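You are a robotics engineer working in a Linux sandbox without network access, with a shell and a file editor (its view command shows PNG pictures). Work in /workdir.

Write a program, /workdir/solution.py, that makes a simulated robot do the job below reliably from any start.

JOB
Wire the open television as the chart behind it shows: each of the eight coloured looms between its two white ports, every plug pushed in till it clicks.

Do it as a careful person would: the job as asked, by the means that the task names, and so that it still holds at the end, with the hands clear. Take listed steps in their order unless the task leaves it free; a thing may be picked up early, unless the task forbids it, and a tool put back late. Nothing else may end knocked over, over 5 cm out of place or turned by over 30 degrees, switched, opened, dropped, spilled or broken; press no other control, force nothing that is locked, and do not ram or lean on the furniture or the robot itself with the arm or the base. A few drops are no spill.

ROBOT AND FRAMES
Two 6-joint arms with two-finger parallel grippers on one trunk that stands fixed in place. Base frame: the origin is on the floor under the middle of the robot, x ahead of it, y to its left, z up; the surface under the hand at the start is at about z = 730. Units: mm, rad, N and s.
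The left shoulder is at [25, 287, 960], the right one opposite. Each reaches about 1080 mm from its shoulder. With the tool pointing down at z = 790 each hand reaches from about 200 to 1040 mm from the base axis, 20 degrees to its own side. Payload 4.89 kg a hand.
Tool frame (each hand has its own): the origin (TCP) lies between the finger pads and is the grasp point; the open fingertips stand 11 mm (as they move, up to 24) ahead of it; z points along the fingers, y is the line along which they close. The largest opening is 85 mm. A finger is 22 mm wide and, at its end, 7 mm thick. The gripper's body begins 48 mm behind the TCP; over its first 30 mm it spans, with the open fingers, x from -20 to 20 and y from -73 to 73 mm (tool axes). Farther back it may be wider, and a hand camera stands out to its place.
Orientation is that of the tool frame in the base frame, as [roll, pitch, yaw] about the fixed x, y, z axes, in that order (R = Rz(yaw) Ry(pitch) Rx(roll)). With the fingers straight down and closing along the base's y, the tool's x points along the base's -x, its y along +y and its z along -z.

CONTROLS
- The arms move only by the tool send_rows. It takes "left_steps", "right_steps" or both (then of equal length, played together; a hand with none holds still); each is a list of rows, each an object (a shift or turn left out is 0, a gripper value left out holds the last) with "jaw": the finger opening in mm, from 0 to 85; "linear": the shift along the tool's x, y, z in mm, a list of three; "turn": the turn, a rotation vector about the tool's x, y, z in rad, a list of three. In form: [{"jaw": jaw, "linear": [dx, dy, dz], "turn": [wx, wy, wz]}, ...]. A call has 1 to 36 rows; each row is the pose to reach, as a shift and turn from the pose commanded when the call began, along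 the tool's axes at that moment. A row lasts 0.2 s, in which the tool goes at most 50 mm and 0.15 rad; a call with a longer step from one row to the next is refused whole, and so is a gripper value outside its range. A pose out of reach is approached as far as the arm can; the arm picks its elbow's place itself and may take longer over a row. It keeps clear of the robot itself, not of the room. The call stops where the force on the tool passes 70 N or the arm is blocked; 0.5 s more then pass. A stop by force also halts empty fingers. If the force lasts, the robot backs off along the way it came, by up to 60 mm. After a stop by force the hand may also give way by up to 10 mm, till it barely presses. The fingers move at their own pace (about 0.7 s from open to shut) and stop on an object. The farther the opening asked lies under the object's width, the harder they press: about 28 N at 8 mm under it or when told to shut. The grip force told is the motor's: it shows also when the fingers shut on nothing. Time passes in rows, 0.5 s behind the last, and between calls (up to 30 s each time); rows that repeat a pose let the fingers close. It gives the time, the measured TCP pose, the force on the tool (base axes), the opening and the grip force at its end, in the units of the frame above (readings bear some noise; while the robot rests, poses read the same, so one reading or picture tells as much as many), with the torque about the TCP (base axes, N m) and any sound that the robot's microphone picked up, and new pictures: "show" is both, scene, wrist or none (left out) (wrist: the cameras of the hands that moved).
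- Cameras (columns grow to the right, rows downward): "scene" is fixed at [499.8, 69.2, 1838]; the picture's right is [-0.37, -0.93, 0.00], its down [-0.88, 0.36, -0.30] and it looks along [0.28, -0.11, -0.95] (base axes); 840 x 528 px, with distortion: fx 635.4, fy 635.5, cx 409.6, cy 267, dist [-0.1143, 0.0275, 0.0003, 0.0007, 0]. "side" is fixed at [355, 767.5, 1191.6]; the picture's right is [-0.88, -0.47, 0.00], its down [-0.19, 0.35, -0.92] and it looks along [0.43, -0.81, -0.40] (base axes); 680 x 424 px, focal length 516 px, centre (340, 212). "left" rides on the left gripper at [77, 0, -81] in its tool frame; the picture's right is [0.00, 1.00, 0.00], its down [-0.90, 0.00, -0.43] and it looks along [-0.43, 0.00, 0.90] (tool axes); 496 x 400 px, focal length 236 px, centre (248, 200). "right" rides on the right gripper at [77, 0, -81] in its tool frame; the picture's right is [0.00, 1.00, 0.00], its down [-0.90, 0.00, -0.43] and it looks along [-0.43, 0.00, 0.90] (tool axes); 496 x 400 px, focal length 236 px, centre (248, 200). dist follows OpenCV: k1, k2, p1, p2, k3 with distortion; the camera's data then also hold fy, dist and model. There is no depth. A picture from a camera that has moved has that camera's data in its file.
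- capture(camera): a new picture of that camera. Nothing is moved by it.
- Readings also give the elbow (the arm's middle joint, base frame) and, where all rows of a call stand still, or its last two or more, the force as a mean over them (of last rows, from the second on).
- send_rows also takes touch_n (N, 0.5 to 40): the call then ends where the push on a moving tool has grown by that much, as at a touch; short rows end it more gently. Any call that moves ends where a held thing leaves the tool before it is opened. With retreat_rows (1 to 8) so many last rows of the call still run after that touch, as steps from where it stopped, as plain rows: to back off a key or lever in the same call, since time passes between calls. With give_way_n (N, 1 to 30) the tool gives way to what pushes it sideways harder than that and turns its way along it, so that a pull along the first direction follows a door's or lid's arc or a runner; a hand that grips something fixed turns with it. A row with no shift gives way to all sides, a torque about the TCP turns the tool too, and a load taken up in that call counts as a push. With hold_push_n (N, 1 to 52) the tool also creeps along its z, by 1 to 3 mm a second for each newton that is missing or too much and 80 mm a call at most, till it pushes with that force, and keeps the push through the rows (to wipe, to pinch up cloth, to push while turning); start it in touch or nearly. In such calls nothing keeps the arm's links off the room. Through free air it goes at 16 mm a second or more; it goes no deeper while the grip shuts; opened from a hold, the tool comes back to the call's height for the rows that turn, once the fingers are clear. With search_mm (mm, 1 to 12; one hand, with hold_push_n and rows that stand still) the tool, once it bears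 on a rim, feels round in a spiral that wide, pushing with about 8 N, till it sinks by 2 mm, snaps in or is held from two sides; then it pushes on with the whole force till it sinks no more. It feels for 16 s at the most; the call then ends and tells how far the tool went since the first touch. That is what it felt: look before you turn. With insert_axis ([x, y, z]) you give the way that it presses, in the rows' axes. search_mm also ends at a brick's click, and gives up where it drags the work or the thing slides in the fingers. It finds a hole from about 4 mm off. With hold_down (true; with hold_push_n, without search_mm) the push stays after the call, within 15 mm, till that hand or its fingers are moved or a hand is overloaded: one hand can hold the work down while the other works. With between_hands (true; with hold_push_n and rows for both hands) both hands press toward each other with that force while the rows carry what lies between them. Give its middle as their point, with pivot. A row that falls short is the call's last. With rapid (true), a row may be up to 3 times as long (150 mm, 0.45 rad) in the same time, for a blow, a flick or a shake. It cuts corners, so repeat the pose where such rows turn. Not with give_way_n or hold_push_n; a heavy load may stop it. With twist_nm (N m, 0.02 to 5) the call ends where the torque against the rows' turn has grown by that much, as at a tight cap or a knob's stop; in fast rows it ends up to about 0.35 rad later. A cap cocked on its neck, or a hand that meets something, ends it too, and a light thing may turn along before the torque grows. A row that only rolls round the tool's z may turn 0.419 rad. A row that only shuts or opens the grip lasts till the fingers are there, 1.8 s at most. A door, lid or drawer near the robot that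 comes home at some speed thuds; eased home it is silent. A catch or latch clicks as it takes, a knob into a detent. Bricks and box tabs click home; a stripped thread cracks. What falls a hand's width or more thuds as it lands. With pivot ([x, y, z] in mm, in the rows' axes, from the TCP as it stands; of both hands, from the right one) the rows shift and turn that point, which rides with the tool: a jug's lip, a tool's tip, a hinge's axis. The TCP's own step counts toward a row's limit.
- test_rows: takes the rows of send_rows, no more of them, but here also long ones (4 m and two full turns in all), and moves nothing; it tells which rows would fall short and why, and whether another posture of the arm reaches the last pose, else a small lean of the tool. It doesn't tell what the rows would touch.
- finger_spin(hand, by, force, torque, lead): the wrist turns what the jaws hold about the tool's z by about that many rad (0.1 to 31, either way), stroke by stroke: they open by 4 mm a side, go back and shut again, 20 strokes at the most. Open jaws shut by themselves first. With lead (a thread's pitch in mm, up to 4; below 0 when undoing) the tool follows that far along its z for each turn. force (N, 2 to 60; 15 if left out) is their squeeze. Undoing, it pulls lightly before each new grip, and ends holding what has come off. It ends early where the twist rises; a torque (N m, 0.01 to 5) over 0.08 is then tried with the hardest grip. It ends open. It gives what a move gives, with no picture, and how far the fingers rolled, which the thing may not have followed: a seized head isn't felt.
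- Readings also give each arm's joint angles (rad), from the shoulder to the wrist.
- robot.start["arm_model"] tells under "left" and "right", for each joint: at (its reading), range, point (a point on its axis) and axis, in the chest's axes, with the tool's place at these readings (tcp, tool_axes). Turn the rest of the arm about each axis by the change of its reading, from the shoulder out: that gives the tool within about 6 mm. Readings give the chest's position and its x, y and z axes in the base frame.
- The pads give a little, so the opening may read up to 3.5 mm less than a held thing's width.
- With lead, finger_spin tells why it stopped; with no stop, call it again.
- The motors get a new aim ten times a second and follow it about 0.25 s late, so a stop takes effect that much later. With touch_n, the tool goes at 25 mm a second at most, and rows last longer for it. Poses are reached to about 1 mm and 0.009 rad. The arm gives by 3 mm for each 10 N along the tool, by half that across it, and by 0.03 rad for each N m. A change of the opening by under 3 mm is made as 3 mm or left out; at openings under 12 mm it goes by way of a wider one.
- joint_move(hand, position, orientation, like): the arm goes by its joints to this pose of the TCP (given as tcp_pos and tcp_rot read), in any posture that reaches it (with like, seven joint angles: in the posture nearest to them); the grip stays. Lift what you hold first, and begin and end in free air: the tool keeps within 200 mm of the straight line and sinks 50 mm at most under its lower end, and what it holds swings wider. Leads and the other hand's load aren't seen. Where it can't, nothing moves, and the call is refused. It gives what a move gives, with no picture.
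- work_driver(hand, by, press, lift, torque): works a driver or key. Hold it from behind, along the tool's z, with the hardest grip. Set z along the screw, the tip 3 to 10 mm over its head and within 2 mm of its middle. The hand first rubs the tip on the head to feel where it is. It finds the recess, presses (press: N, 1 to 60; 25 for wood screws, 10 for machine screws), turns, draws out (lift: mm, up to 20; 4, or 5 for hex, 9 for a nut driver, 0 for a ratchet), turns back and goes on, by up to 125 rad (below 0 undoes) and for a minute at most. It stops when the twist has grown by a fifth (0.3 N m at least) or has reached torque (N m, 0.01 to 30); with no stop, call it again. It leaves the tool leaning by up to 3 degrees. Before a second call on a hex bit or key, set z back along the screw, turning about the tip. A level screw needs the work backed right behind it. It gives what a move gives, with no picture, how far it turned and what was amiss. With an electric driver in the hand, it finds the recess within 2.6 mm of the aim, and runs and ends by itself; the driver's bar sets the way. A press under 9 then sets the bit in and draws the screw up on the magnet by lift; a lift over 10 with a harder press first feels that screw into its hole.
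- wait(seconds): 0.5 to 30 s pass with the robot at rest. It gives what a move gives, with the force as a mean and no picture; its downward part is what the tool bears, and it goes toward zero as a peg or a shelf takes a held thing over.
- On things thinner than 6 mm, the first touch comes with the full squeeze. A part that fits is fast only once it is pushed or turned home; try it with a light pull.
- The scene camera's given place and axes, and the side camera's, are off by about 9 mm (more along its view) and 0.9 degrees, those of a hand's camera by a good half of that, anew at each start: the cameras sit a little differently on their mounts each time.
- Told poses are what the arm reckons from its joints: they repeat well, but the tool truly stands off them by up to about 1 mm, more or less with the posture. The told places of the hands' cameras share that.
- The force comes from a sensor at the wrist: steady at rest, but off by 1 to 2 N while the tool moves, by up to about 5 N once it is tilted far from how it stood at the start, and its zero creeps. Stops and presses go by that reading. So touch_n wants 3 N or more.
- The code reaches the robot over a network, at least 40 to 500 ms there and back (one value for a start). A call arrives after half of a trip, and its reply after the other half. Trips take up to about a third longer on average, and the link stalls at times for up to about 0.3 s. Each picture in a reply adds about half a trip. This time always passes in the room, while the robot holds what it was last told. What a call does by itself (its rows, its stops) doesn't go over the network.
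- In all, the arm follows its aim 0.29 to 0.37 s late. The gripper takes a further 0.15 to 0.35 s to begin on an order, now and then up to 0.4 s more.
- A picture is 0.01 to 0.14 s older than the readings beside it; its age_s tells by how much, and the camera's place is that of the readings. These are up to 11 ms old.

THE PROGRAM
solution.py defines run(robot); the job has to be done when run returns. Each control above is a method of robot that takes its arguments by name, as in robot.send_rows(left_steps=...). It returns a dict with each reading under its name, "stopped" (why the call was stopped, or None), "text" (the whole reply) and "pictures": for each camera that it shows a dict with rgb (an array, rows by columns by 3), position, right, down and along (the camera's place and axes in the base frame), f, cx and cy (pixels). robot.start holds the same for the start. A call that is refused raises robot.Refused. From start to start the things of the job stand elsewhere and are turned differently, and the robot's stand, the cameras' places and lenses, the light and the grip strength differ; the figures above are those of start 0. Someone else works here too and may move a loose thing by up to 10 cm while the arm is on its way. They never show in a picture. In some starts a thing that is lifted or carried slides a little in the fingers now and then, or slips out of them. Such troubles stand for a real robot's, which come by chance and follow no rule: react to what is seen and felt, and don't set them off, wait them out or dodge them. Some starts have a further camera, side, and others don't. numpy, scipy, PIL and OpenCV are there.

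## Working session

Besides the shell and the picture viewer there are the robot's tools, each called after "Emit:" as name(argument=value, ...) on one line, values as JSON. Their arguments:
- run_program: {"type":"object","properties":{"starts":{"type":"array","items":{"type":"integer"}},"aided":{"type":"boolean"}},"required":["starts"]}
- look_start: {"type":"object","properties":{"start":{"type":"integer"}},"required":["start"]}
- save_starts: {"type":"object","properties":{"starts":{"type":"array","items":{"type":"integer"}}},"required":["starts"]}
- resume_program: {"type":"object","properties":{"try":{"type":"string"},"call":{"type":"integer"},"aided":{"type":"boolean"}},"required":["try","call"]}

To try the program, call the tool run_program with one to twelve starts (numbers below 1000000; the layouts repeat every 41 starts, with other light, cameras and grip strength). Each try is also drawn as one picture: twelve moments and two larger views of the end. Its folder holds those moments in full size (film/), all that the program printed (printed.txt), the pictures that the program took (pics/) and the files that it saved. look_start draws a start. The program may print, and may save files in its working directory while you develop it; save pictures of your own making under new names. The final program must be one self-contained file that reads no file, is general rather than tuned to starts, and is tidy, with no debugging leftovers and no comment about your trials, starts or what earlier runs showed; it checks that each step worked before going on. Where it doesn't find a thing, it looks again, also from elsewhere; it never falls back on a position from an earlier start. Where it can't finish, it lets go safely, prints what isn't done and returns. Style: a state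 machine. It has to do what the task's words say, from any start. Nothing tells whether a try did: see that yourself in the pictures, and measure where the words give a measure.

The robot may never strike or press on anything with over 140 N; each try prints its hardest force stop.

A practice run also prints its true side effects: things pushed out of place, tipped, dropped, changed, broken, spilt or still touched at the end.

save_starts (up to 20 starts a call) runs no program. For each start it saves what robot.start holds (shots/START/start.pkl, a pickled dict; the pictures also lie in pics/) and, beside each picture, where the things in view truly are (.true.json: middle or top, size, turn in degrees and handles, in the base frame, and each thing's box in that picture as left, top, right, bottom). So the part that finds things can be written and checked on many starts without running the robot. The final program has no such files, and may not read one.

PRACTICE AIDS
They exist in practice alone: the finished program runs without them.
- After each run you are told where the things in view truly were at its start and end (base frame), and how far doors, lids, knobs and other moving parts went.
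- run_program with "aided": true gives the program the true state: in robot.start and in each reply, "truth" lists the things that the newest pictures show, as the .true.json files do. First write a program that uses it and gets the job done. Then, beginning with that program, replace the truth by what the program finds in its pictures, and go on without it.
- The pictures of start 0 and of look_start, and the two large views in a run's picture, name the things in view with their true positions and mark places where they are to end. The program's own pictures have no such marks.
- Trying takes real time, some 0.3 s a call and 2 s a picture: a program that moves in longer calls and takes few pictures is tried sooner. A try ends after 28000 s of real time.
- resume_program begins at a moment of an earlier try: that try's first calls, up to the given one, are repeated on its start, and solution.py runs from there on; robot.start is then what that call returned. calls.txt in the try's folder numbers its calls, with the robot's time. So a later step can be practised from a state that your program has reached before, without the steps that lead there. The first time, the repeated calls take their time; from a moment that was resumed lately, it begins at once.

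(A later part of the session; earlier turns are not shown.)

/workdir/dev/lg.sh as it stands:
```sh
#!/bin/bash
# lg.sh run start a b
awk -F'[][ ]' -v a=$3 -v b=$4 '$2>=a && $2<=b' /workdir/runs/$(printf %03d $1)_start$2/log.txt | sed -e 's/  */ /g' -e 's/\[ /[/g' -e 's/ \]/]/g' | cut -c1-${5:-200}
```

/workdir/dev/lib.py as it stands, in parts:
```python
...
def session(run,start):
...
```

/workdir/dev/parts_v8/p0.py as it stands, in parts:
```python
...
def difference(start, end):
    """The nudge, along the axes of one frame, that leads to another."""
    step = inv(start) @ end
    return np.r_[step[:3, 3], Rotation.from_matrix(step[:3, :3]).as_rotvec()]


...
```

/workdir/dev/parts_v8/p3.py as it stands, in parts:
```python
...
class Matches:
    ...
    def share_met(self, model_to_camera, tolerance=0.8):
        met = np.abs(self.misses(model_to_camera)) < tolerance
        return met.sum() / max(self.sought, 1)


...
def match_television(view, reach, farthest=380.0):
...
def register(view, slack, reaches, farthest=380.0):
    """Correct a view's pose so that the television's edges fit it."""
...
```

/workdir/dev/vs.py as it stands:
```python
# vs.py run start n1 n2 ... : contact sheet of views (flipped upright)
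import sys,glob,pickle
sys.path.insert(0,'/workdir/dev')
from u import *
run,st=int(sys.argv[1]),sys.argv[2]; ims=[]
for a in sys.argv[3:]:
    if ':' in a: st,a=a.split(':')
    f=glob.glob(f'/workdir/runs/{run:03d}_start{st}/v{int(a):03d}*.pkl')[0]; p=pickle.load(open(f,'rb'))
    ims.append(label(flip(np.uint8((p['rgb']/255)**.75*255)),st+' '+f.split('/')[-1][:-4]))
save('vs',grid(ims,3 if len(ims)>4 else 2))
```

```bash
cd /workdir/dev; ./lg.sh 31 154 405 600 200 | grep -v -e ' view ' -e 'register' -e ' held ' -e ' out .* -\?0\.' | grep -v -E '\] (SURVEY|PLAN|INSPECT|GRASP|CARRY|ALIGN|INSERT|RELEASE|PUT_DOWN) ' | cut -c1-200
```

```text
[405 1067s] l 2 touch6 [65.3 65. 798.3] [90.9 -17.3 0.] F [0.8 -0.6 1.4] jaw 17.1 
[406 1068s] l 2 [64.4 66.6 799.4] [90.9 -16.9 -0.1] F [0.9 -1.1 0.6] jaw 17.1 
[407 1074s] l 28 touch22 [64.4 75.7 799.1] [90.5 -17.8 -0.7] F [3. -22. 1.9] jaw 16.7 snap 
[408 1077s] l 4 [64.5 75.9 799.1] [90.5 -17.8 -0.7] F [0.7 -1.4 0.7] jaw 22.8 
[409 1078s] l 3 [64.5 84.4 842.1] [90.7 -17.2 -0.3] F [0.7 -0.7 -0.2] jaw 22.8 
[412 1087s] plugs blue[199. -318.]1.6 blue[30. -241.]1.2
[412 1087s] plan blue r plug [199.5 -318.5 735.][-29.3 -0. 0.] tool[-30. 10. 6.] jaw35 b0.37 gc1.1 -> MAIN lay-66 c2.0
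[416 1095s] measured ('[201.4 -317.6 733.9][-30.1 -0.3 -0.1]', 1.73, 'TRUE d[-0.6 -0.7 1.1] yaw-30.0 tilt90')
[416 1095s] plan blue r plug [201.4 -317.6 733.9][-30.1 -0.3 -0.] tool[-31. 10. 6.] jaw35 b0.27 gc1.5 -> MAIN lay-66 c2.4
[417 1099s] r 5 [187.2 -316.3 797.2] [-31.2 10. 5.8] F [-0.8 -1.4 0.3] jaw 35.7 
[418 1101s] r 2 touch6 [188.8 -313.7 767.4] [-31.2 10. 5.8] F [-1.1 -0.6 0.7] jaw 35.7 
[419 1103s] r 2 touch4 [189.5 -314. 757.] [-30.8 10.1 5.8] F [-0.5 -0. 1.1] jaw 35.7 
[420 1105s] r 4 [189.5 -314.1 756.9] [-30.8 10. 5.8] F [-0.9 -0.5 1.3] jaw 22.4 
[422 1109s] r 12 [91.7 -267.5 917.8] [-30.8 9.7 0.6] F [-0.9 -0.5 0.7] jaw 22.4 
[423 1114s] r 23 [-38.4 109.4 999.2] [-67. 9.2 3.8] F [-0.9 -1.4 0.2] jaw 22.4 
[424 1127s] r 17 touch9 [29.5 -46.1 811.2] [-90.9 9.9 0.4] F [-0.9 -0.7 0.2] jaw 22.4 
[426 1129s] r 2 touch6 [29.5 -46.1 796.] [-91.2 8.9 1.8] F [-0.7 -0.9 0.9] jaw 22.4 
[427 1130s] r 2 [30.6 -47.2 796.] [-91.7 8.9 1.8] F [-0.4 -0.8 -0.2] jaw 22.4 
[428 1135s] r 28 touch22 [30.7 -50.6 796.3] [-91. 8. 1.5] F [-0.9 1.4 -0.5] jaw 22.4 the force on the tool changed by as much as was as
[429 1153s] r 3 hold_22 searc2.5 [27.5 -50.3 795.7] [-91.3 9.1 -1.3] F [-1. 6.1 1.7] jaw 22.0 uch: [-3.6, 0.0, -0.4]
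[430 1154s] r 4 touch40 [30.4 -47.6 794.5] [-91.6 9.2 2.6] F [-0.7 -1.2 0.1] jaw 22.0 
[431 1156s] r 3 touch40 [30. -44.4 795.3] [-91.4 9. 1.6] F [-0.4 -1. 0.1] jaw 22.0 
[432 1158s] r 2 touch20 [29.9 -44.2 810.] [-91.4 9.1 1.6] F [-0.4 -0.4 -0.4] jaw 22.0 
[432 1158s] !! 432:INSERT>ALIGN(blue)
[434 1160s] r 2 touch6 [30.2 -45.5 797.3] [-90.6 6.7 2.6] F [-0.1 -0.5 0.] jaw 22.0 
[435 1161s] r 2 [29.7 -47.8 796.5] [-90.2 7.3 3.] F [-0.6 -0.7 0.4] jaw 22.0 
[436 1167s] r 26 touch26 [29.8 -58.3 796.4] [-90.1 5.4 3.] F [2.5 22.3 -3.6] jaw 22.0 snap 
[437 1170s] r 4 [29.7 -58.2 796.3] [-90.1 5.5 3.1] F [-1.1 -0.1 -0.3] jaw 28.1 
[438 1172s] r 3 [28. -67.3 841.8] [-90.5 6.9 2.8] F [-0.5 -0.9 -0.1] jaw 28.1 
[444 1182s] plugs blue[-34. 106.]1.7
[444 1182s] plan blue l plug [-34. 105.5 765.][120.8 0. 0.] tool[-59. 0. 0.] jaw35 b0.47 gc0.5 -> PANEL lay121 c0.5
[449 1194s] measured ('[-34. 104.1 764.5][121.2 -1. 0.1]', 1.8, 'TRUE d[-0.2 1.5 0.5] yaw121.0 tilt90')
[449 1194s] plan blue l plug [-34. 104.1 764.5][121.2 -1. 0.] tool[-59. -1. -0.] jaw35 b0.62 gc0.0 -> PANEL lay121 c0.0
[450 1197s] l 3 [-29.1 96.9 825.3] [-59.1 -1. 0.1] F [0.7 0.1 1.2] jaw 35.7 
[451 1200s] l 3 touch6 [-29.2 95.9 795.2] [-58.7 -1. 0.1] F [1.4 -0.2 1.] jaw 35.7 
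[452 1201s] l 2 touch4 [-29. 96.7 785.9] [-59.1 -1.3 -0.3] F [1.7 -0.6 1.5] jaw 35.7 
[453 1203s] l 4 [-29. 96.7 785.9] [-59.1 -1.3 -0.3] F [1.8 -0.3 1.2] jaw 22.0 
[455 1212s] l 16 touch9 [-71.2 -37.2 808.3] [0.6 -1.8 -0.1] F [0.8 0.1 0.6] jaw 22.0 
[457 1214s] l 2 touch6 [-71.1 -37.6 794.1] [0.6 -2.6 -0.6] F [1. 0.6 0.7] jaw 22.0 
[458 1216s] l 2 [-72.8 -37.6 794.4] [0.1 -3.5 -0.4] F [0.8 0.5 0.8] jaw 22.0 
[459 1222s] l 28 touch22 [-81.8 -37.2 794.2] [0.4 -2. -0.4] F [2.4 0. 0.1] jaw 22.0 snap the force on the tool changed by as much as was as
[460 1224s] l 4 [-83.1 -37.9 794.] [0.4 -3.1 -0.7] F [1.5 0.2 0.2] jaw 28.1 
[461 1225s] l 3 [-83. -36.9 838.7] [0.4 -3.1 -0.7] F [1.2 1. 0.2] jaw 28.1 
[464 1234s] plugs 
[464 1234s] VERIFY 16 
[476 1249s] out green SPK L -1.04
[476 1249s] out brown POWER 1.84
[476 1249s] out pink POWER -2.19
[476 1249s] out red MAIN 3.15
[476 1249s] out orange POWER -2.39
[476 1249s] out orange MAIN 1.54
[476 1249s] out blue MAIN 2.39
[476 1249s] !! 476:VERIFY>SURVEY(blue)
[478 1252s] plugs blue[36. -71.]1.1
[478 1252s] plan blue r cord [34.2 -36.5 762.][-56. 0. 0.] tool[-56. -0. 0.] jaw13 b0.00 gc0.6 -> [4. -18. -90.] lay-56 c7.3
[482 1259s] plan blue r cord [28.4 -33.5 762.][-58.7 0. 0.] tool[-59. -0. 0.] jaw13 b0.00 gc0.3 -> [-7. -33. -93.] lay-59 c6.8
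[483 1262s] r 2 [28.1 -33.5 824.5] [-59. -0. 0.1] F [-0.1 -1.3 0.6] jaw 12.9 
[484 1264s] r 2 touch6 [28.3 -33.5 793.9] [-59. -0. 0.1] F [-0.7 -1. 0.8] jaw 12.9 
[485 1266s] r 2 touch4 [28.3 -33.5 784.7] [-58.4 -0. 0.1] F [-0.4 -1.2 0.8] jaw 12.9 
[486 1268s] r 4 [28.8 -33.6 784.6] [-58.4 0.4 -0.3] F [-2.3 -2.6 1.6] jaw 1.1 
[487 1270s] r 11 touch9 [28.2 -35. 793.1] [-58.6 0.2 -0.6] F [-1.2 -3.4 -2.8] jaw 0.8 the force on the tool changed by as much as was as
[487 1270s] !! 487:CARRY>PUT_DOWN(blue)
[488 1272s] r 3 touch15 [26.4 -37. 798.5] [-58.8 -0.4 -0.7] F [0.2 -3.9 -8.8] jaw 0.8 the force on the tool changed by as much as was as
[489 1274s] r 3 touch8 [22.5 -35.3 796.1] [-58.7 -0. -0.5] F [2.3 -5.8 -5.4] jaw 1.1 the force on the tool changed by as much as was as
[490 1276s] r 4 [22.4 -35.1 797.1] [-58.7 -0.1 -0.4] F [-0.4 -1.2 1.3] jaw 12.2 
[491 1277s] r 2 [21. -33.9 842.4] [-58.7 -0.1 -0.5] F [-0.7 -1.1 0.4] jaw 12.2 
[493 1280s] plugs blue[35. -65.]1.0 red[115. -67.]0.8
[493 1280s] plan red r cord [111.7 -14. 762.][-100.6 0. 0.] tool[-101. -17. 0.] jaw13 b0.00 gc1.3 -> [95. 17. -101.] lay-101 c12.8
[497 1288s] plan red r cord [109.8 -15.5 762.][-104.6 0. 0.] tool[75. 17. 0.] jaw13 b0.00 gc1.3 -> [80. 3. -173.] lay-105 c13.1
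[498 1298s] r 27 [109.6 -13.7 824.9] [63.8 15.8 0.6] F [-0.1 -0.5 1.7] jaw 12.9 
[499 1300s] r 4 [110.6 -12.5 826.8] [75.5 17.2 0.1] F [-0.6 0.2 1.6] jaw 12.9 
[500 1302s] r 3 touch6 [110.8 -11.3 796.7] [75.5 17.2 0.1] F [-0.6 -0.5 1.5] jaw 12.9 
[501 1304s] r 2 touch4 [110.8 -12.4 786.3] [75.5 17.2 0.1] F [-0.5 -0.3 2.] jaw 12.9 
[502 1306s] r 4 [110.8 -12.3 786.3] [75.5 17.2 0.1] F [-0.3 -0. 2.2] jaw 1.5 
[503 1309s] r 16 touch9 [105.1 -13.7 808.1] [56. 16.8 -0.4] F [-0.2 -3.3 -0.1] jaw 1.5 the force on the tool changed by as much as was as
[503 1309s] !! 503:CARRY>PUT_DOWN(red)
[504 1312s] r 3 touch15 [95.3 -14.7 812.4] [55.9 16.3 -1.] F [2.2 -5.2 -2.] jaw 1.5 the force on the tool changed by as much as was as
[505 1313s] r 3 touch8 [90.9 -14. 807.6] [56. 16. -1.8] F [2.5 -5.9 -1.5] jaw 1.5 the force on the tool changed by as much as was as
[506 1316s] r 4 [92.3 -15.8 807.5] [56. 16. -1.8] F [-0.9 -0.3 1.2] jaw 12.5 
[507 1318s] r 2 [87.9 -11.6 852.1] [55.9 15.9 -1.4] F [-0.2 -0.3 0.8] jaw 12.5 
[509 1320s] plugs blue[40. -60.]1.1 red[115. -66.]0.7
[509 1320s] plan red r plug [114.6 -66. 765.][-117.1 -0. 0.] tool[-117. -10. 0.] jaw35 b0.62 gc0.7 -> [98. -35. -117.] lay-117 c15.3
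[513 1329s] measured ('[106.6 -64.7 772.6][-86. 21.3 -0.7]', 1.16, 'TRUE d[0. -2.1 1.4] yaw-85.0 tilt86')
[513 1329s] plan red r plug [106.6 -64.7 772.6][-86. 21.3 0.] tool[-86. -31. -0.] jaw30 b0.74 gc1.3 -> MAIN lay-86 c-0.2
[514 1340s] r 13 [106.1 -65.9 833.4] [-85.9 -31.1 0.6] F [-0.8 -0.3 2.] jaw 30.0 
[515 1342s] r 3 touch6 [106.7 -66.2 802.5] [-85.8 -31.3 0.] F [0.3 0.4 3.] jaw 30.0 
[516 1344s] r 2 touch4 [107. -64.8 793.5] [-85.8 -30.8 -0.2] F [0.4 0.4 2.4] jaw 30.0 
[517 1346s] r 4 [106.9 -64.7 793.6] [-85.8 -30.8 -0.2] F [-0.4 0.9 2.8] jaw 22.4 
[518 1346s] !! 518:GRASP>INSERT(red)
[519 1351s] r 18 touch22 [107.2 -65.3 793.] [-88.5 -27.9 -0.7] F [-0.7 2.2 3.3] jaw 22.0 the force on the tool changed by as much as was as
[521 1358s] r 5 touch40 [107.5 -61.3 792.6] [-89.2 -25.7 -1.] F [0.9 -12.2 -1.3] jaw 22.0 
[522 1360s] r 4 touch40 [106.6 -48.4 797.7] [-89.5 -26.9 -1.6] F [-0.3 -0.3 1.8] jaw 22.0 pop 
[523 1362s] r 4 touch40 [107.5 -55.1 794.6] [-89.3 -26.3 -1.2] F [-0.7 0.1 2.2] jaw 22.0 
[524 1363s] r 2 touch20 [107.7 -55.1 808.9] [-89.3 -26.3 -1.2] F [0.1 0.3 2.1] jaw 22.0 
[524 1363s] !! 524:INSERT>ALIGN(red)
[525 1363s] !! 525:ALIGN>PUT_DOWN(red)
[526 1369s] r 5 touch15 [38.4 -14.2 818.7] [-89.3 -26.8 -1.] F [-0.3 -0.4 3.3] jaw 22.0 
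[527 1371s] r 2 touch8 [39.4 -13.8 787.2] [-89.1 -27.3 -1.] F [0.1 0.1 2.4] jaw 22.0 
[528 1373s] r 4 [39.4 -13.8 787.3] [-89.1 -27.3 -1.] F [-0. 0.8 2.5] jaw 28.1 
[529 1374s] r 3 [40.2 -14. 832.] [-89.2 -27.3 -0.9] F [-0.1 -0.3 1.3] jaw 28.1 
[531 1378s] plugs red[28. -38.]1.3 blue[34. -65.]0.9
[531 1378s] VERIFY 14 
[543 1394s] out pink POWER -2.18
[543 1394s] out orange POWER -2.47
[543 1394s] out orange MAIN 1.79
[543 1394s] !! 543:VERIFY>SURVEY(red)
[545 1397s] plugs red[28. -38.]1.4 blue[34. -66.]0.9
[545 1397s] plan red r plug [28. -37.8 765.][-125.4 0. 0.] tool[-125. -19. 0.] jaw35 b0.32 gc4.1 -> MAIN lay-125 c4.1
[549 1405s] measured ('[28.2 -38.6 764.5][-125.1 2.3 1.1]', 1.49, 'TRUE d[0.3 -0.6 0.5] yaw235.0 tilt87')
[549 1405s] !! 549:INSPECT>PLAN(red)
[549 1405s] plan red r plug [28.2 -38.6 764.5][-125.1 2.3 0.] tool[-125. -21. 0.] jaw28 b0.23 gc7.3 -> MAIN lay-125 c7.3
[553 1416s] measured ('[28.2 -38.2 764.6][-124.9 3.2 2.2]', 1.4, 'TRUE d[0.4 -0.9 0.4] yaw235.0 tilt87')
[553 1416s] plan red r plug [28.2 -38.2 764.6][-124.9 3.2 0.] tool[55. 22. -0.] jaw35 b0.28 gc5.1 -> MAIN lay-125 c5.1
[554 1429s] r 26 [29.1 -36.9 828.3] [39.8 18.5 -0.1] F [-0.4 -0.6 1.] jaw 35.0 
[555 1431s] r 3 [28.9 -37.2 830.4] [55. 22. -0.] F [-1.2 -0.8 0.8] jaw 35.0 
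[556 1433s] r 2 touch6 [29. -37.1 799.4] [55.5 22. 0.] F [-0.7 0.2 1.7] jaw 35.0 
[557 1434s] r 2 touch4 [29.2 -37.2 790.2] [55. 22. -0.] F [0.4 0.6 2.7] jaw 35.0 
[558 1437s] r 4 [29.2 -37.3 790.3] [55. 22. -0.] F [0. -0.6 2.2] jaw 22.0 
[560 1439s] r 12 touch9 [28.3 -36.8 809.5] [56. 21.3 0.2] F [-0.7 -0.2 -4.] jaw 22.0 the force on the tool changed by as much as was as
[560 1439s] !! 560:CARRY>PUT_DOWN(red)
[562 1446s] r 5 touch8 [52. 7.4 791.5] [90.8 20.5 -0.5] F [-0.6 -0.4 2.5] jaw 0.0 
[563 1448s] r 4 [52. 7.3 791.6] [90.8 20.5 -0.5] F [-0.4 -0.7 2.2] jaw 12.2 
[564 1449s] r 2 [51.9 7.3 837.4] [90.8 20.5 -0.5] F [0.1 -0.3 1.8] jaw 12.2 
[566 1453s] plugs blue[35. -66.]0.9
[566 1453s] plan blue r cord [21.5 -18.5 762.][-34.9 0. 0.] tool[-35. -0. 0.] jaw13 b0.00 gc0.7 -> [-30. 12. -35.] lay-35 c10.9
[570 1459s] plan blue r cord [14. -14.9 762.][-38.9 0. 0.] tool[-39. -0. 0.] jaw13 b0.00 gc0.9 -> [-3. 16. 30.] lay-39 c12.9
[571 1463s] r 2 [14. -15.4 824.1] [-38.6 -0. -0.1] F [-0.7 -0.9 1.3] jaw 13.3 
[572 1465s] r 2 touch6 [13.9 -14.3 794.4] [-39. -0.1 -0.1] F [-0.9 -1.1 0.8] jaw 13.3 
[573 1467s] r 2 touch4 [13.9 -15.7 784.] [-39. -0. -0.1] F [-0.5 -1.3 1.6] jaw 13.3 the force on the tool changed by as much as was as
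[574 1469s] r 4 [13.9 -15.7 784.] [-39. -0.1 -0.1] F [-0.4 -1.5 1.1] jaw 1.1 
[575 1472s] r 16 touch9 [9.1 -9.7 804.2] [-15.1 -0.2 -0.6] F [0.7 -4.9 -1.3] jaw 1.1 the force on the tool changed by as much as was as
[575 1472s] !! 575:CARRY>PUT_DOWN(blue)
[576 1476s] r 10 touch15 [-12.9 -26.8 810.3] [-56.3 -0. -0.] F [5.8 -2.9 -3.7] jaw 1.1 the force on the tool changed by as much as was as
[577 1478s] r 7 touch8 [-19.5 -31.5 799.9] [-68.6 0.1 0.5] F [6.7 -2.5 -1.7] jaw 1.1 the force on the tool changed by as much as was as
[578 1481s] r 4 [-18.2 -32.1 799.5] [-68.2 0.1 0.8] F [-0.7 -1.4 1.4] jaw 12.2 
[579 1482s] r 2 [-22.4 -30.9 845.] [-69.2 -0.1 0.4] F [-1.2 -1. 0.3] jaw 12.2 
[581 1485s] plugs red[31. -37.]1.2 blue[34. -69.]1.0
[581 1485s] plan red r plug [31.3 -37.1 765.][-130. 0. 0.] tool[-130. -19. 0.] jaw35 b0.52 gc4.2 -> MAIN lay-130 c4.2
[585 1493s] measured ('[31.8 -37.5 764.6][-129.7 4.7 1.1]', 1.58, 'TRUE d[-0.3 -0.6 0.4] yaw230.0 tilt86')
[585 1493s] plan red r plug [31.8 -37.5 764.6][-129.7 4.7 0.] tool[-130. -34. 0.] jaw35 b0.43 gc6.1 -> MAIN lay-130 c6.1
[586 1502s] r 5 [31.9 -36.8 826.8] [-129.8 -34.1 -0.1] F [-1.1 -0.4 2.2] jaw 35.7 
[587 1504s] r 3 touch6 [31.9 -37.7 797.] [-129.7 -34.7 0.1] F [-0.6 -0.6 2.3] jaw 35.7 
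[588 1505s] r 2 touch4 [32. -37.4 786.6] [-129.7 -34.7 0.1] F [-0.5 0.1 2.6] jaw 35.7 
[589 1508s] r 4 [32.2 -37.2 787.9] [-129.5 -34.7 -0.] F [0.9 0.7 4.3] jaw 22.0 
[591 1510s] r 12 touch9 [31.9 -37.6 792.7] [-129.8 -34.8 -0.2] F [-1.4 -0.4 1.5] jaw 22.0 the force on the tool changed by as much as was as
[591 1510s] !! 591:CARRY>PUT_DOWN(red)
[592 1514s] r 6 touch15 [43.4 -15.1 813.7] [-95.7 -30.6 0.3] F [-0.4 -0.3 2.2] jaw 22.0 
[593 1516s] r 2 touch8 [44.9 -14. 793.3] [-95.2 -30.6 0.5] F [-1.4 -0. 9.2] jaw 22.0 
[594 1518s] r 4 [44.9 -14.1 793.2] [-95.2 -30.6 0.5] F [-0.3 -0.3 2.] jaw 28.1 
[595 1519s] r 2 [45.1 -14. 835.] [-94.8 -30.6 0.5] F [-0.1 0.1 1.5] jaw 28.1 
[597 1523s] plugs blue[34. -69.]1.1 red[34. -48.]0.9
[597 1523s] plan red r plug [33.9 -47.6 765.][-123.2 -0. 0.] tool[57. 19. -0.] jaw30 b0.29 gc8.2 -> MAIN lay-123 c8.2
```

```bash
cd /workdir/dev; grep -E 'miss|register|TRUE' ../runs/031_start154/log.txt | grep -v held | awk -F'[][ ]' '$2<477' | sed -e 's/  */ /g' -e 's/\[ /[/g' -e "s/measured.*TRUE/TRUE/" | cut -c1-110 | paste - - | head -24; ./lg.sh 31 154 464 476 | grep -E 'view|out'| paste - - -; cat outstat.py; cat parts/p3.py
```

```text
[26 51s] miss 0.61	[60 132s] TRUE d[0.2 1.4 0.1] yaw-38.0 tilt89')
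[69 164s] register [0.1 0.16 -0.08 -0.02 -0.21 0.03] 107 0.95	[87 210s] TRUE d[0.7 -1.2 -0.5] yaw236.0 tilt90')
[94 232s] register [0.36 -1.16 -0.83 -0. -0.03 0.1 ] 61 0.82	[102 263s] register [0.48 -1.1 -0.7 0.07 -0.05 -0.02] 61 0.77
[124 333s] register [-0.21 0.04 0.36 -0.02 -0.18 0.1 ] 47 0.79	[149 394s] register [-0.47 -0.16 0.29 -0.04 -0.08 0.01] 53 0.68
[162 428s] TRUE d[0.2 0.5 0.2] yaw-57.0 tilt90')	[185 494s] TRUE d[0.3 -0.6 -0.3] yaw91.0 tilt90')
[194 527s] register [-0.42 -0.13 -0.27 -0.1 -0.07 -0.08] 53 0.81	[206 555s] TRUE d[0. -1.5 0.2] yaw193.0 tilt86')
[213 574s] register [-0.13 0.21 -0.25 -0. -0.01 -0.04] 58 0.26	[233 635s] register [0.73 -1.32 -0.78 0.01 -0.05 0. ] 40 0.82
[255 682s] register [-0.45 -0.13 0.01 -0.14 -0.05 0.17] 60 0.73	[268 714s] TRUE d[0.1 1.1 0.5] yaw27.0 tilt90')
[277 747s] register [-0.23 0.39 -0.14 -0.01 -0.04 0.01] 30 0.87	[309 823s] TRUE d[0.1 0.8 0. ] yaw-88.0 tilt86')
[316 839s] register [0. 0.22 -0.17 -0.02 0.07 0.13] 8 1.0	[337 898s] register [0.65 -0.88 -0.72 -0.01 -0.23 0.04] 55 0.85
[360 952s] register [-0.01 0.08 1.11 -0. 0.05 0.01] 15 0.6	[372 977s] TRUE d[0.3 -0.8 0.8] yaw175.0 tilt90')
[381 1012s] register [-0.64 0.1 -0.32 -0. -0. 0.02] 42 0.21	[397 1048s] TRUE d[0.2 1.5 -0.9] yaw137.0 tilt88')
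[404 1064s] register [-0.06 -0. -0.07 0.02 -0. -0.01] 8 1.0	[416 1095s] TRUE d[-0.6 -0.7 1.1] yaw-30.0 tilt90')
[425 1127s] register [-1.53 0.03 -0.93 -0.12 0.07 0.05] 49 0.98	[433 1158s] register [-1.39 -0.22 -0.72 -0.12 0.14 0.07] 43 1.0
[449 1194s] TRUE d[-0.2 1.5 0.5] yaw121.0 tilt90')	[456 1212s] register [0.23 0.5 -0.13 -0.03 -0.02 0.02] 44 0.89
[464 1234s] view 126 r [-1. 1. 889.]	[466 1237s] view 127 r [-35. -150. 850.]	[468 1239s] view 128 r [-34. -50. 850.]
[470 1242s] view 129 r [75. -60. 850.]	[472 1244s] view 130 r [75. 65. 851.]	[474 1247s] view 131 r [-36. 50. 851.]
[476 1249s] view 132 r [-35. 150. 849.]	[476 1249s] out green SPK L -1.04	[476 1249s] out green MAIN 0.3
[476 1249s] out purple KEYS 0.65	[476 1249s] out purple MAIN -0.12	[476 1249s] out brown SWITCH -0.99
[476 1249s] out brown POWER 1.84	[476 1249s] out yellow SPK R 0.53	[476 1249s] out yellow MAIN -0.01
[476 1249s] out pink LIGHT -0.84	[476 1249s] out pink POWER -2.19	[476 1249s] out red POWER -0.39
[476 1249s] out red MAIN 3.15	[476 1249s] out orange POWER -2.39	[476 1249s] out orange MAIN 1.54
[476 1249s] out blue PANEL 0.76	[476 1249s] out blue MAIN 2.39	
from lib import *
import re
def cover(colours,loom,plug):
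    face=np.dstack(np.meshgrid(np.r_[-11:-3.5:1.5],np.arange(1.5-loom.width/2,loom.width/2-1,1.5),[5.0])).reshape(-1,3) if 0 else np.array(list(itertools.product(np.r_[-11:-3.5:1.5],np.arange(1.5-loom.width/2,loom.width/2-1,1.5),[5.0])))
    return np.mean(colours.view.read(colours.likeness(loom),apply(plug,face))>0.45)
R=[]
for run in map(int,sys.argv[1:]):
  for d in sorted(glob.glob(f'/workdir/runs/{run:03d}_*')):
    st=int(d.split('start')[1]); H,view=session(run,st)
    L=open(d+'/log.txt').read().split('\n'); vs=[]; state=''; outs=[]; sets=[]
    for l in L:
        m=re.match(r'\[(\d+) (\d+)s\] +(.*)',l)
        if not m: continue
        b=m.group(3)
        if re.match(r'[A-Z_]+ \d',b) or b.startswith('END'):
            if state=='VERIFY' and outs: sets.append((vs,outs))
            state=b.split()[0]; vs=[]; outs=[]
        if b.startswith('view'): vs.append(int(b.split()[1]))
        if b.startswith('out'): w=b.split(); outs.append((w[1],' '.join(w[2:-1]),float(w[-1])))
    for vs,outs in sets:
        P=[Colours(view(n)) for n in vs]
        for ln,pn,val in outs:
            loom=LM[ln]; port=[p for p in loom.ports if p.name==pn][0]; seat=port.seat(); res=[]
            for n,c in zip(vs,P):
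                if in_sight(c.view,loom,seat,0) and c.view.scale(seat[:3,3])>1.05:
                    plug,met=fit_plug([c],loom,seat,[3,0.4,0.2,0.02,0.02,0.05],(6,4,2,1.5))
                    res.append((n,round(float(c.view.scale(seat[:3,3])),2),round(met,2),round(float(cover(c,loom,plug)),2),bool(colour_agrees(c.view,loom,plug)),difference(seat,plug)[:2].round(1)))
            R.append((run,st,ln,pn,val,res))
pickle.dump(R,open('/tmp/outstat.pkl','wb'))
# ---------------------------------------------------- fitting edge models

RISING, FALLING, ANY, OUTLINE = range(4)


class Edges:
    """Points along the edges of a model.  Each has its edge's direction, the
    direction across it, and the kind of change that is expected that way."""

    def __init__(self):
        self.parts = []

    def add(self, start, end, across, kind, facing=UP, spacing=2.0):
        """The edge shows to a camera on the side that it is facing."""
        start, end = np.asarray(start, float), np.asarray(end, float)
        length = norm(end - start)
        for share in np.linspace(0, 1, max(2, int(length / spacing) + 1)):
            self.parts.append((start + share * (end - start),
                               (end - start) / length, across, facing, kind))

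    def close(self):
        columns = [np.array(column) for column in zip(*self.parts)]
        self.points, self.along, self.across, self.facing, self.kind = columns
        return self


@dataclass
class Matches:
    """Model points, and the lines in a picture on which they should lie."""
    view: View
    points: np.ndarray
    normals: np.ndarray
    targets: np.ndarray
    sought: int

    def misses(self, model_to_camera):
        pixels = self.view.pixels(apply(model_to_camera, self.points))
        return np.sum((pixels - self.targets) * self.normals, axis=1)

    def share_met(self, model_to_camera, tolerance=0.8):
        met = np.abs(self.misses(model_to_camera)) < tolerance
        return met.sum() / max(self.sought, 1)


def match_edges(view, edges, visible, model_to_camera, reach, likeness=None):
    """Seek each visible edge point up to reach pixels across its edge."""
    def pixels(points):
        return view.pixels(apply(model_to_camera, points))

    spots = pixels(edges.points)
    along = pixels(edges.points + 0.1 * edges.along) - spots
    along /= norm(along, axis=1, keepdims=True) + 1e-9
    normals = along[:, ::-1] * (1, -1)
    across = pixels(edges.points + 0.1 * edges.across) - spots
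    normals *= np.sign(np.sum(normals * across, axis=1, keepdims=True))
    points, kind = edges.points[visible], edges.kind[visible, None]
    spots, along, normals = spots[visible], along[visible], normals[visible]
    if not visible.any():
        return Matches(view, points, normals, spots, 0)

    offsets = np.arange(-reach - 1, reach + 1.01, 0.25)
    lines = spots[:, None] + offsets[:, None] * normals[:, None]
    profile = np.mean([sample(view.rgb, lines + side * along[:, None])
                       for side in (-1, 0, 1)], axis=0)
    change, offsets = profile[:, 4:] - profile[:, :-4], offsets[2:-2]
    brighter = change @ (0.3, 0.5, 0.2)
    strength = np.select([kind == RISING, kind == FALLING],
                         [brighter, -brighter], norm(change, axis=2) / 1.5)
    merit = strength * np.exp(-0.5 * (offsets / reach) ** 2)
    if likeness is not None:
        lines, step = lines[:, 2:-2], 1.5 * normals[:, None]
        inside, outside = (sample(likeness, lines + side * step)
                           for side in (1, -1))
        merit *= np.where(kind == OUTLINE, np.maximum(inside - outside, 0), 1)
    peak = np.zeros(strength.shape, bool)
    peak[:, 1:-1] = ((strength[:, 1:-1] >= strength[:, :-2])
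                     & (strength[:, 1:-1] > strength[:, 2:]))
    merit = np.where(peak, merit, 0)
    best = merit.argmax(axis=1)[:, None]
    height = np.take_along_axis(strength, best, axis=1)
    weight = (np.maximum(strength - 0.6 * height, 0)
              * (np.abs(offsets - offsets[best]) < 1.3))
    offset = (weight * offsets).sum(axis=1) / (weight.sum(axis=1) + 1e-9)
    found = merit.max(axis=1) > 5
    targets = spots + offset[:, None] * normals
    return Matches(view, points[found], normals[found], targets[found],
                   len(points))


def solve_step(misses, slack, scale, guess=None):
    """The nudge that best meets the edges; slack is its expected size."""
    slack = np.asarray(slack, float)
    step = 0 * slack if guess is None else guess
    for _ in range(4):
        now = misses(step)
        slopes = np.transpose([(misses(step + 1e-3 * change) - now) / 1e-3
                               for change in np.diag(slack)])
        weight = 1 / (scale ** 2 + now ** 2) / (1 + (now / 3 / scale) ** 2)
        normal = slopes.T @ (slopes * weight[:, None]) + np.eye(len(slack))
        pull = slopes.T @ (weight * now) + step / slack
        step = step - slack * np.linalg.solve(normal, pull)
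    return step


# ------------------------------------------------ finding the television

def television_edges():
    edges = Edges()
    for name, (x0, x1, y0, y1) in BOARDS.items():
        if name.startswith("SPK"):
            continue
        for start, end, inward in (((x0, y0 + 4), (x0, y1 - 4), AWAY),
                                   ((x1, y0 + 4), (x1, y1 - 4), TOWARD),
                                   ((x0 + 4, y0), (x1 - 4, y0), LEFTWARD),
                                   ((x0 + 4, y1), (x1 - 4, y1), RIGHTWARD)):
            if start[0] < 100:
                edges.add((*start, BOARD), (*end, BOARD), heading(inward), ANY,
                          heading(inward) + 0.02 * UP, spacing=6)
    for loom in LOOMS:
        for port in loom.ports:
            add_port_edges(edges, port, loom.width)
    return edges.close()


def add_port_edges(edges, port, width):
    place = frame((port.x, port.y, BOARD), port.inward)
    inward, left = place[:3, 0], place[:3, 1]
    mouth, half, top = width / 2 - 0.75, width / 2 + 1.27, PORT_TOP - BOARD

    def add(start, end, across, kind, facing):
        edges.add(apply(place, start), apply(place, end), across, kind, facing)

    open_side = -inward - 0.4 * UP
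    add((0, 1 - mouth, 1.85), (0, mouth - 1, 1.85), UP, FALLING, open_side)
    add((0, 1 - mouth, 9.7), (0, mouth - 1, 9.7), -UP, FALLING, open_side)
    add((0.94, 2 - half, top), (0.94, half - 2, top), inward, RISING,
        inward - 0.3 * UP)
    for side in (-1, 1):
        add((0, side * mouth, 3.3), (0, side * mouth, 8.2), -side * left,
            FALLING, open_side)
    if port.name == "LIGHT":
        return
    back = PORT_DEPTH - 0.94
    add((back, 2 - half, top), (back, half - 2, top), -inward, RISING,
        -inward - 0.6 * UP)
    for side in (-1, 1):
        y = side * (half - 0.94)
        add((2, y, top), (PORT_DEPTH - 2, y, top), -side * left, RISING,
            -side * left - 0.6 * UP)


TELEVISION = television_edges()


def chroma(rgb):
    logs = np.log(rgb + 4.0)
    return logs[..., :2] - logs[..., 1:]


def find_boards(view, area, yaws):
    """The place of the orange and green boards within an area, as a frame,
    and the share of their faces that was seen there."""
    cell = 2.5
    xs, ys = np.arange(*area[:2], cell), np.arange(*area[2:], cell)
    x, y = np.meshgrid(xs, ys, indexing="ij")
    points = np.dstack([x, y, np.full_like(x, BOARD)])
    red, green = np.moveaxis(chroma(view.read(view.rgb, points)), -1, 0)
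    free = view.shows(points)
    seen = {("POWER", "SWITCH"): free & (red > 0.15) & (green > 0.35),
            ("MAIN", "PANEL"): free & (red < -0.3) & (green > 0.15)}
    rows, columns = 64, 96
    x, y = np.mgrid[-rows:rows + 1, -columns:columns + 1] * cell
    best = (-np.inf, None)
    for yaw in yaws:
        u = x * np.cos(yaw) + y * np.sin(yaw)
        v = y * np.cos(yaw) - x * np.sin(yaw)
        score = faces = 0
        for names, image in seen.items():
            face = np.any([within(BOARDS[name], u, v) for name in names], 0)
            pattern = np.where(face, 1.0, -within(CASE, u, v).astype(float))
            score += cv2.matchTemplate(np.float32(image), np.float32(pattern),
                                       cv2.TM_CCORR)
            faces += face.sum()
        i, j = np.unravel_index(score.argmax(), score.shape)
        if score[i, j] / faces > best[0]:
            best = (score[i, j] / faces,
                    frame((xs[i + rows], ys[j + columns], 0), yaw))
    return best[::-1]


def match_television(view, reach, farthest=380.0):
    camera = view.camera
    sight = camera[:3, 3] - TELEVISION.points
    visible = ((np.sum(sight * TELEVISION.facing, axis=1) > 0)
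               & (norm(sight, axis=1) < farthest)
               & view.shows(TELEVISION.points))
    return match_edges(view, TELEVISION, visible, inv(camera), reach)


def register(view, slack, reaches, farthest=380.0):
    """Correct a view's pose so that the television's edges fit it."""
    for reach in reaches:
        matches = match_television(view, reach, farthest)
        view.correction = np.eye(4)
        tool, mount = view.tool, view.hand.mount
        view.correction = nudge(solve_step(
            lambda step: matches.misses(inv(tool @ nudge(step) @ mount)),
            slack, scale=reach / 3))
    return matches


def register_widely(view):
    """Register a view whose pose may be two centimetres off.  Gives the
    matches and the share of the edges that they meet."""
    across = range(-21, 22, 7)
    best = (None, -1.0)
    for shift in sorted(itertools.product(across, across, (0, -9, 9)), key=norm):
        view.correction = frame(shift)
        matches = register(view, [10] * 3 + [0.02] * 3, (6, 4, 3, 2, 1.5))
        share = matches.share_met(inv(view.camera))
        if share > best[1]:
            best = (matches, share)
        if share > 0.75:
            break
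    view.correction = np.eye(4)
    return best


def solve_mounts(hands, start, sightings):
    """Solve for the cameras' mounts and the television's place at once."""
    def adopt(step):
        for index, hand in enumerate(hands):
            hand.base_to_tv = frame(step[:3], step[3]) @ start
            hand.mount = hand.told_mount @ nudge(step[4 + 6 * index:][:6])

    def misses(step):
        adopt(step)
        return np.concatenate([seen.misses(inv(seen.view.camera)) for seen in sightings])

    for seen in sightings:
        seen.view.correction = np.eye(4)
    slack = [15, 15, 0.01, 0.04] + ([6] * 3 + [0.012] * 3) * len(hands)
    step = None
    for scale in (20, 5, 2, 0.7):
        step = solve_step(misses, slack, scale, step)
    adopt(step)


def calibrate(hands, views):
    """Fit the cameras to views of the television, the clearest views first.
    Gives the share of the edges that are met, for the poorer camera."""
    start = hands[0].base_to_tv
    for kept in (3, 4):
        sightings = []
        for hand in hands:
            found = [register_widely(view) for view in views if view.hand is hand]
            sightings += [seen for seen, _ in sorted(found, key=lambda pair: -pair[1])[:kept]]
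        solve_mounts(hands, start, sightings)
    for _ in range(2):
        solve_mounts(hands, start, [register(view, [3] * 3 + [0.01] * 3, (3, 2, 1.5, 1.5))
                                    for view in views])
    return min(np.mean([match_television(view, 1.5).share_met(inv(view.camera))
                        for view in views if view.hand is hand]) for hand in hands)


def balance_white(hand, views):
    """Scale the camera's channels so that the steel pan is grey and the
    white board has a set brightness."""
    def colour(area, height):
        x, y = np.mgrid[area[0]:area[1]:3.0, area[2]:area[3]:3.0]
        points = np.dstack([x, y, np.full_like(x, height)])
        return np.median(np.vstack([view.read(view.rgb, points)[view.shows(points)]
                                    for view in views]), axis=0)

    grey = colour((-80, -10, -190, 190), PAN)
    white = colour((-125, -110, 12, 68), BOARD)
    hand.gain = np.float32(200 / grey / np.mean(white / grey))
```

```bash
cd /workdir/dev; grep -h miss ../runs/0{18,20,26,30,31}_*/log.txt | awk '{print $NF}' | sort | uniq -c | tr '\n' ';'; echo; sed -n 20,60p lib.py; cat > c154.py <<'EOF'
from lib import *
run,st=int(sys.argv[1]),int(sys.argv[2])
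H,view=session(run,st)
for n in range(2,12):
    v=view(n); m=match_television(v,1.5); a=m.share_met(inv(v.camera))
    m=register(v,[3]*3+[0.01]*3,(3,2,1.5,1.5)); print(n,v.hand.side,round(a,2),round(m.share_met(inv(v.camera)),2),m.sought,(difference(np.eye(4),v.correction)*(1,1,1,57,57,57)).round(2))
for n in map(int,sys.argv[3:]):
    v=view(n); m=match_television(v,1.5); a=m.share_met(inv(v.camera))
    m=register(v,[3]*3+[0.01]*3,(3,2,1.5,1.5)); print(n,v.hand.side,round(a,2),round(m.share_met(inv(v.camera)),2),m.sought,(difference(np.eye(4),v.correction)*(1,1,1,57,57,57)).round(2))
EOF
python c154.py 31 154 127 128 129 130 131 132; python vs.py 31 154 127 128 129 130 131 132
```

```text
      1 0.58;      1 0.59;      1 0.61;      1 0.67;      2 0.71;      1 0.73;      1 0.74;      3 0.75;      2 0.76;      2 0.77;      3 0.78;      6 0.79;      8 0.8;      4 0.81;      9 0.82;     11 0.83;      4 0.84;      1 0.85;
def dots(im,P,k,col,r=1):
    for p in P: cv2.circle(im,tuple(np.int32(((p+.5)*k-.5)*8)),r*8,col,-1,cv2.LINE_AA,3)
def outline(im,mask,k,col):
    cs,_=cv2.findContours(up(np.uint8(mask>0),k,cv2.INTER_NEAREST),cv2.RETR_LIST,cv2.CHAIN_APPROX_NONE); cv2.drawContours(im,cs,-1,col,1)
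def session(run,start):
    d=glob.glob(f'/workdir/runs/{run:03d}_start{start}')[0]
    rb=Fake(start%41 if start%41<40 else 0); H={s:Hand(rb,s) for s in ('left','right')}
    b,c=pickle.load(open(d+'/cal.pkl','rb'))
    for h,(m,g) in zip(H.values(),c): h.base_to_tv=b; h.mount=m; h.gain=g; h.robot=rb
    def view(n):
        f=glob.glob(d+'/v%03d*.pkl'%n)[0]; p=pickle.load(open(f,'rb'))
        return View(H[p['side']],np.float32(p['rgb']),p['lens'],p['tool'],p['jaw'])
    if run==9:
        balance_white(H['left'],[view(n) for n in range(2,7)]); balance_white(H['right'],[view(n) for n in range(13,18)])
    return H,view
PAL=np.array([(0,220,0),(150,0,255),(130,70,20),(255,255,0),(255,0,0),(255,140,0),(255,160,220),(0,80,255),(40,40,40)],np.uint8)
LM={l.name:l for l in LOOMS}
def crop(view,loom,plug,size=300,txt='',mm=26,held=False):
    c=view.project(plug[:3,3]); h=int(mm*view.lens[0]/apply(inv(view.camera),plug[:3,3])[2]); k=size/(2*h)
    M=np.c_[np.eye(2)*k,size/2-c*k]; im=cv2.warpAffine(np.uint8((view.rgb/255)**.8*255),M,(size,size),flags=cv2.INTER_CUBIC)
    e,vis=plug_edges(loom,apply(inv(plug),view.camera[:3,3]),True)
    for p in view.project(apply(plug,e.points[vis])): cv2.circle(im,tuple(np.int32((M@[*p,1])*8)),8,(255,255,255),-1,cv2.LINE_AA,3)
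    im=flip(im)
    for i,t in enumerate(txt.split('\n')): im=label(im,t,(3,14+15*i),s=0.42)
    return im
def rpy(T): return np.degrees(Rotation.from_matrix(T[:3,:3]).as_euler('ZYX'))
def showmap(L,k=1,sl=np.s_[:,:]):
    im=np.zeros(L.labels.shape+(3,),np.uint8)+np.where(L.bare,70,30)[...,None].astype(np.uint8)
    im[L.labels==UNSEEN]//=2
    for i in range(8): im[L.labels==i]=PAL[i]
    im=np.ascontiguousarray(up(im,k,cv2.INTER_NEAREST))
    px=lambda P:((np.asarray(P)[...,:2]-L.points[0,0,:2])/CELL)[...,::-1]
    for l,c in L.cords.items():
        q=px(c)
        for a,b in zip(q[::4],q[2::4]): line(im,a,b,k,(255,255,255))
    for l in LOOMS:
        for e in L.ends(l):
            w=l.width/2; q=px(apply(e,[(-12.5,-w,0),(5.5,-w,0),(16,0,0),(5.5,w,0),(-12.5,w,0),(-12.5,-w,0)]))
            for a,b in zip(q,q[1:]): line(im,a,b,k,(255,255,255))
    return flip(im)
2 left 0.9 0.96 256 [-0.31  0.32 -0.48  0.06  0.04  0.07]
3 left 0.89 0.9 261 [ 0.33  0.55 -0.06  0.15 -0.04  0.06]
4 left 0.87 0.88 278 [ 0.39 -0.03 -0.22  0.11 -0.1   0.06]
5 left 0.91 0.93 89 [-0.35 -0.6  -0.4  -0.35  0.05  0.16]
6 left 0.81 0.93 184 [-0.83  0.96  0.21  0.11  0.12  0.16]
7 right 0.69 0.85 244 [ 0.12 -2.   -1.14 -0.17 -0.04 -0.05]
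8 right 0.61 0.81 239 [ 1.56 -1.9   0.96 -0.44 -0.34 -0.31]
9 right 0.65 0.87 269 [ 0.68  1.17 -1.34 -0.02  0.21  0.06]
10 right 0.55 0.85 130 [-1.08 -1.03 -1.19 -0.18  0.33 -0.07]
11 right 0.6 0.83 208 [-1.32 -2.52  2.3  -0.79  0.28 -0.2 ]
127 right 0.4 0.54 184 [ 0.98 -0.69 -0.65 -0.06 -0.18 -0.13]
128 right 0.49 0.7 171 [ 0.38 -1.92 -1.23 -0.31 -0.01  0.07]
129 right 0.34 0.47 111 [-1.12 -1.    0.11 -0.22  0.22  0.05]
130 right 0.26 0.62 95 [-0.9  -1.65  0.17 -0.25 -0.09 -0.05]
131 right 0.17 0.78 148 [-0.8  -1.68 -0.73 -0.12  0.05  0.01]
132 right 0.1 0.81 148 [-0.94 -1.35 -0.87  0.01 -0.03 -0.05]
```

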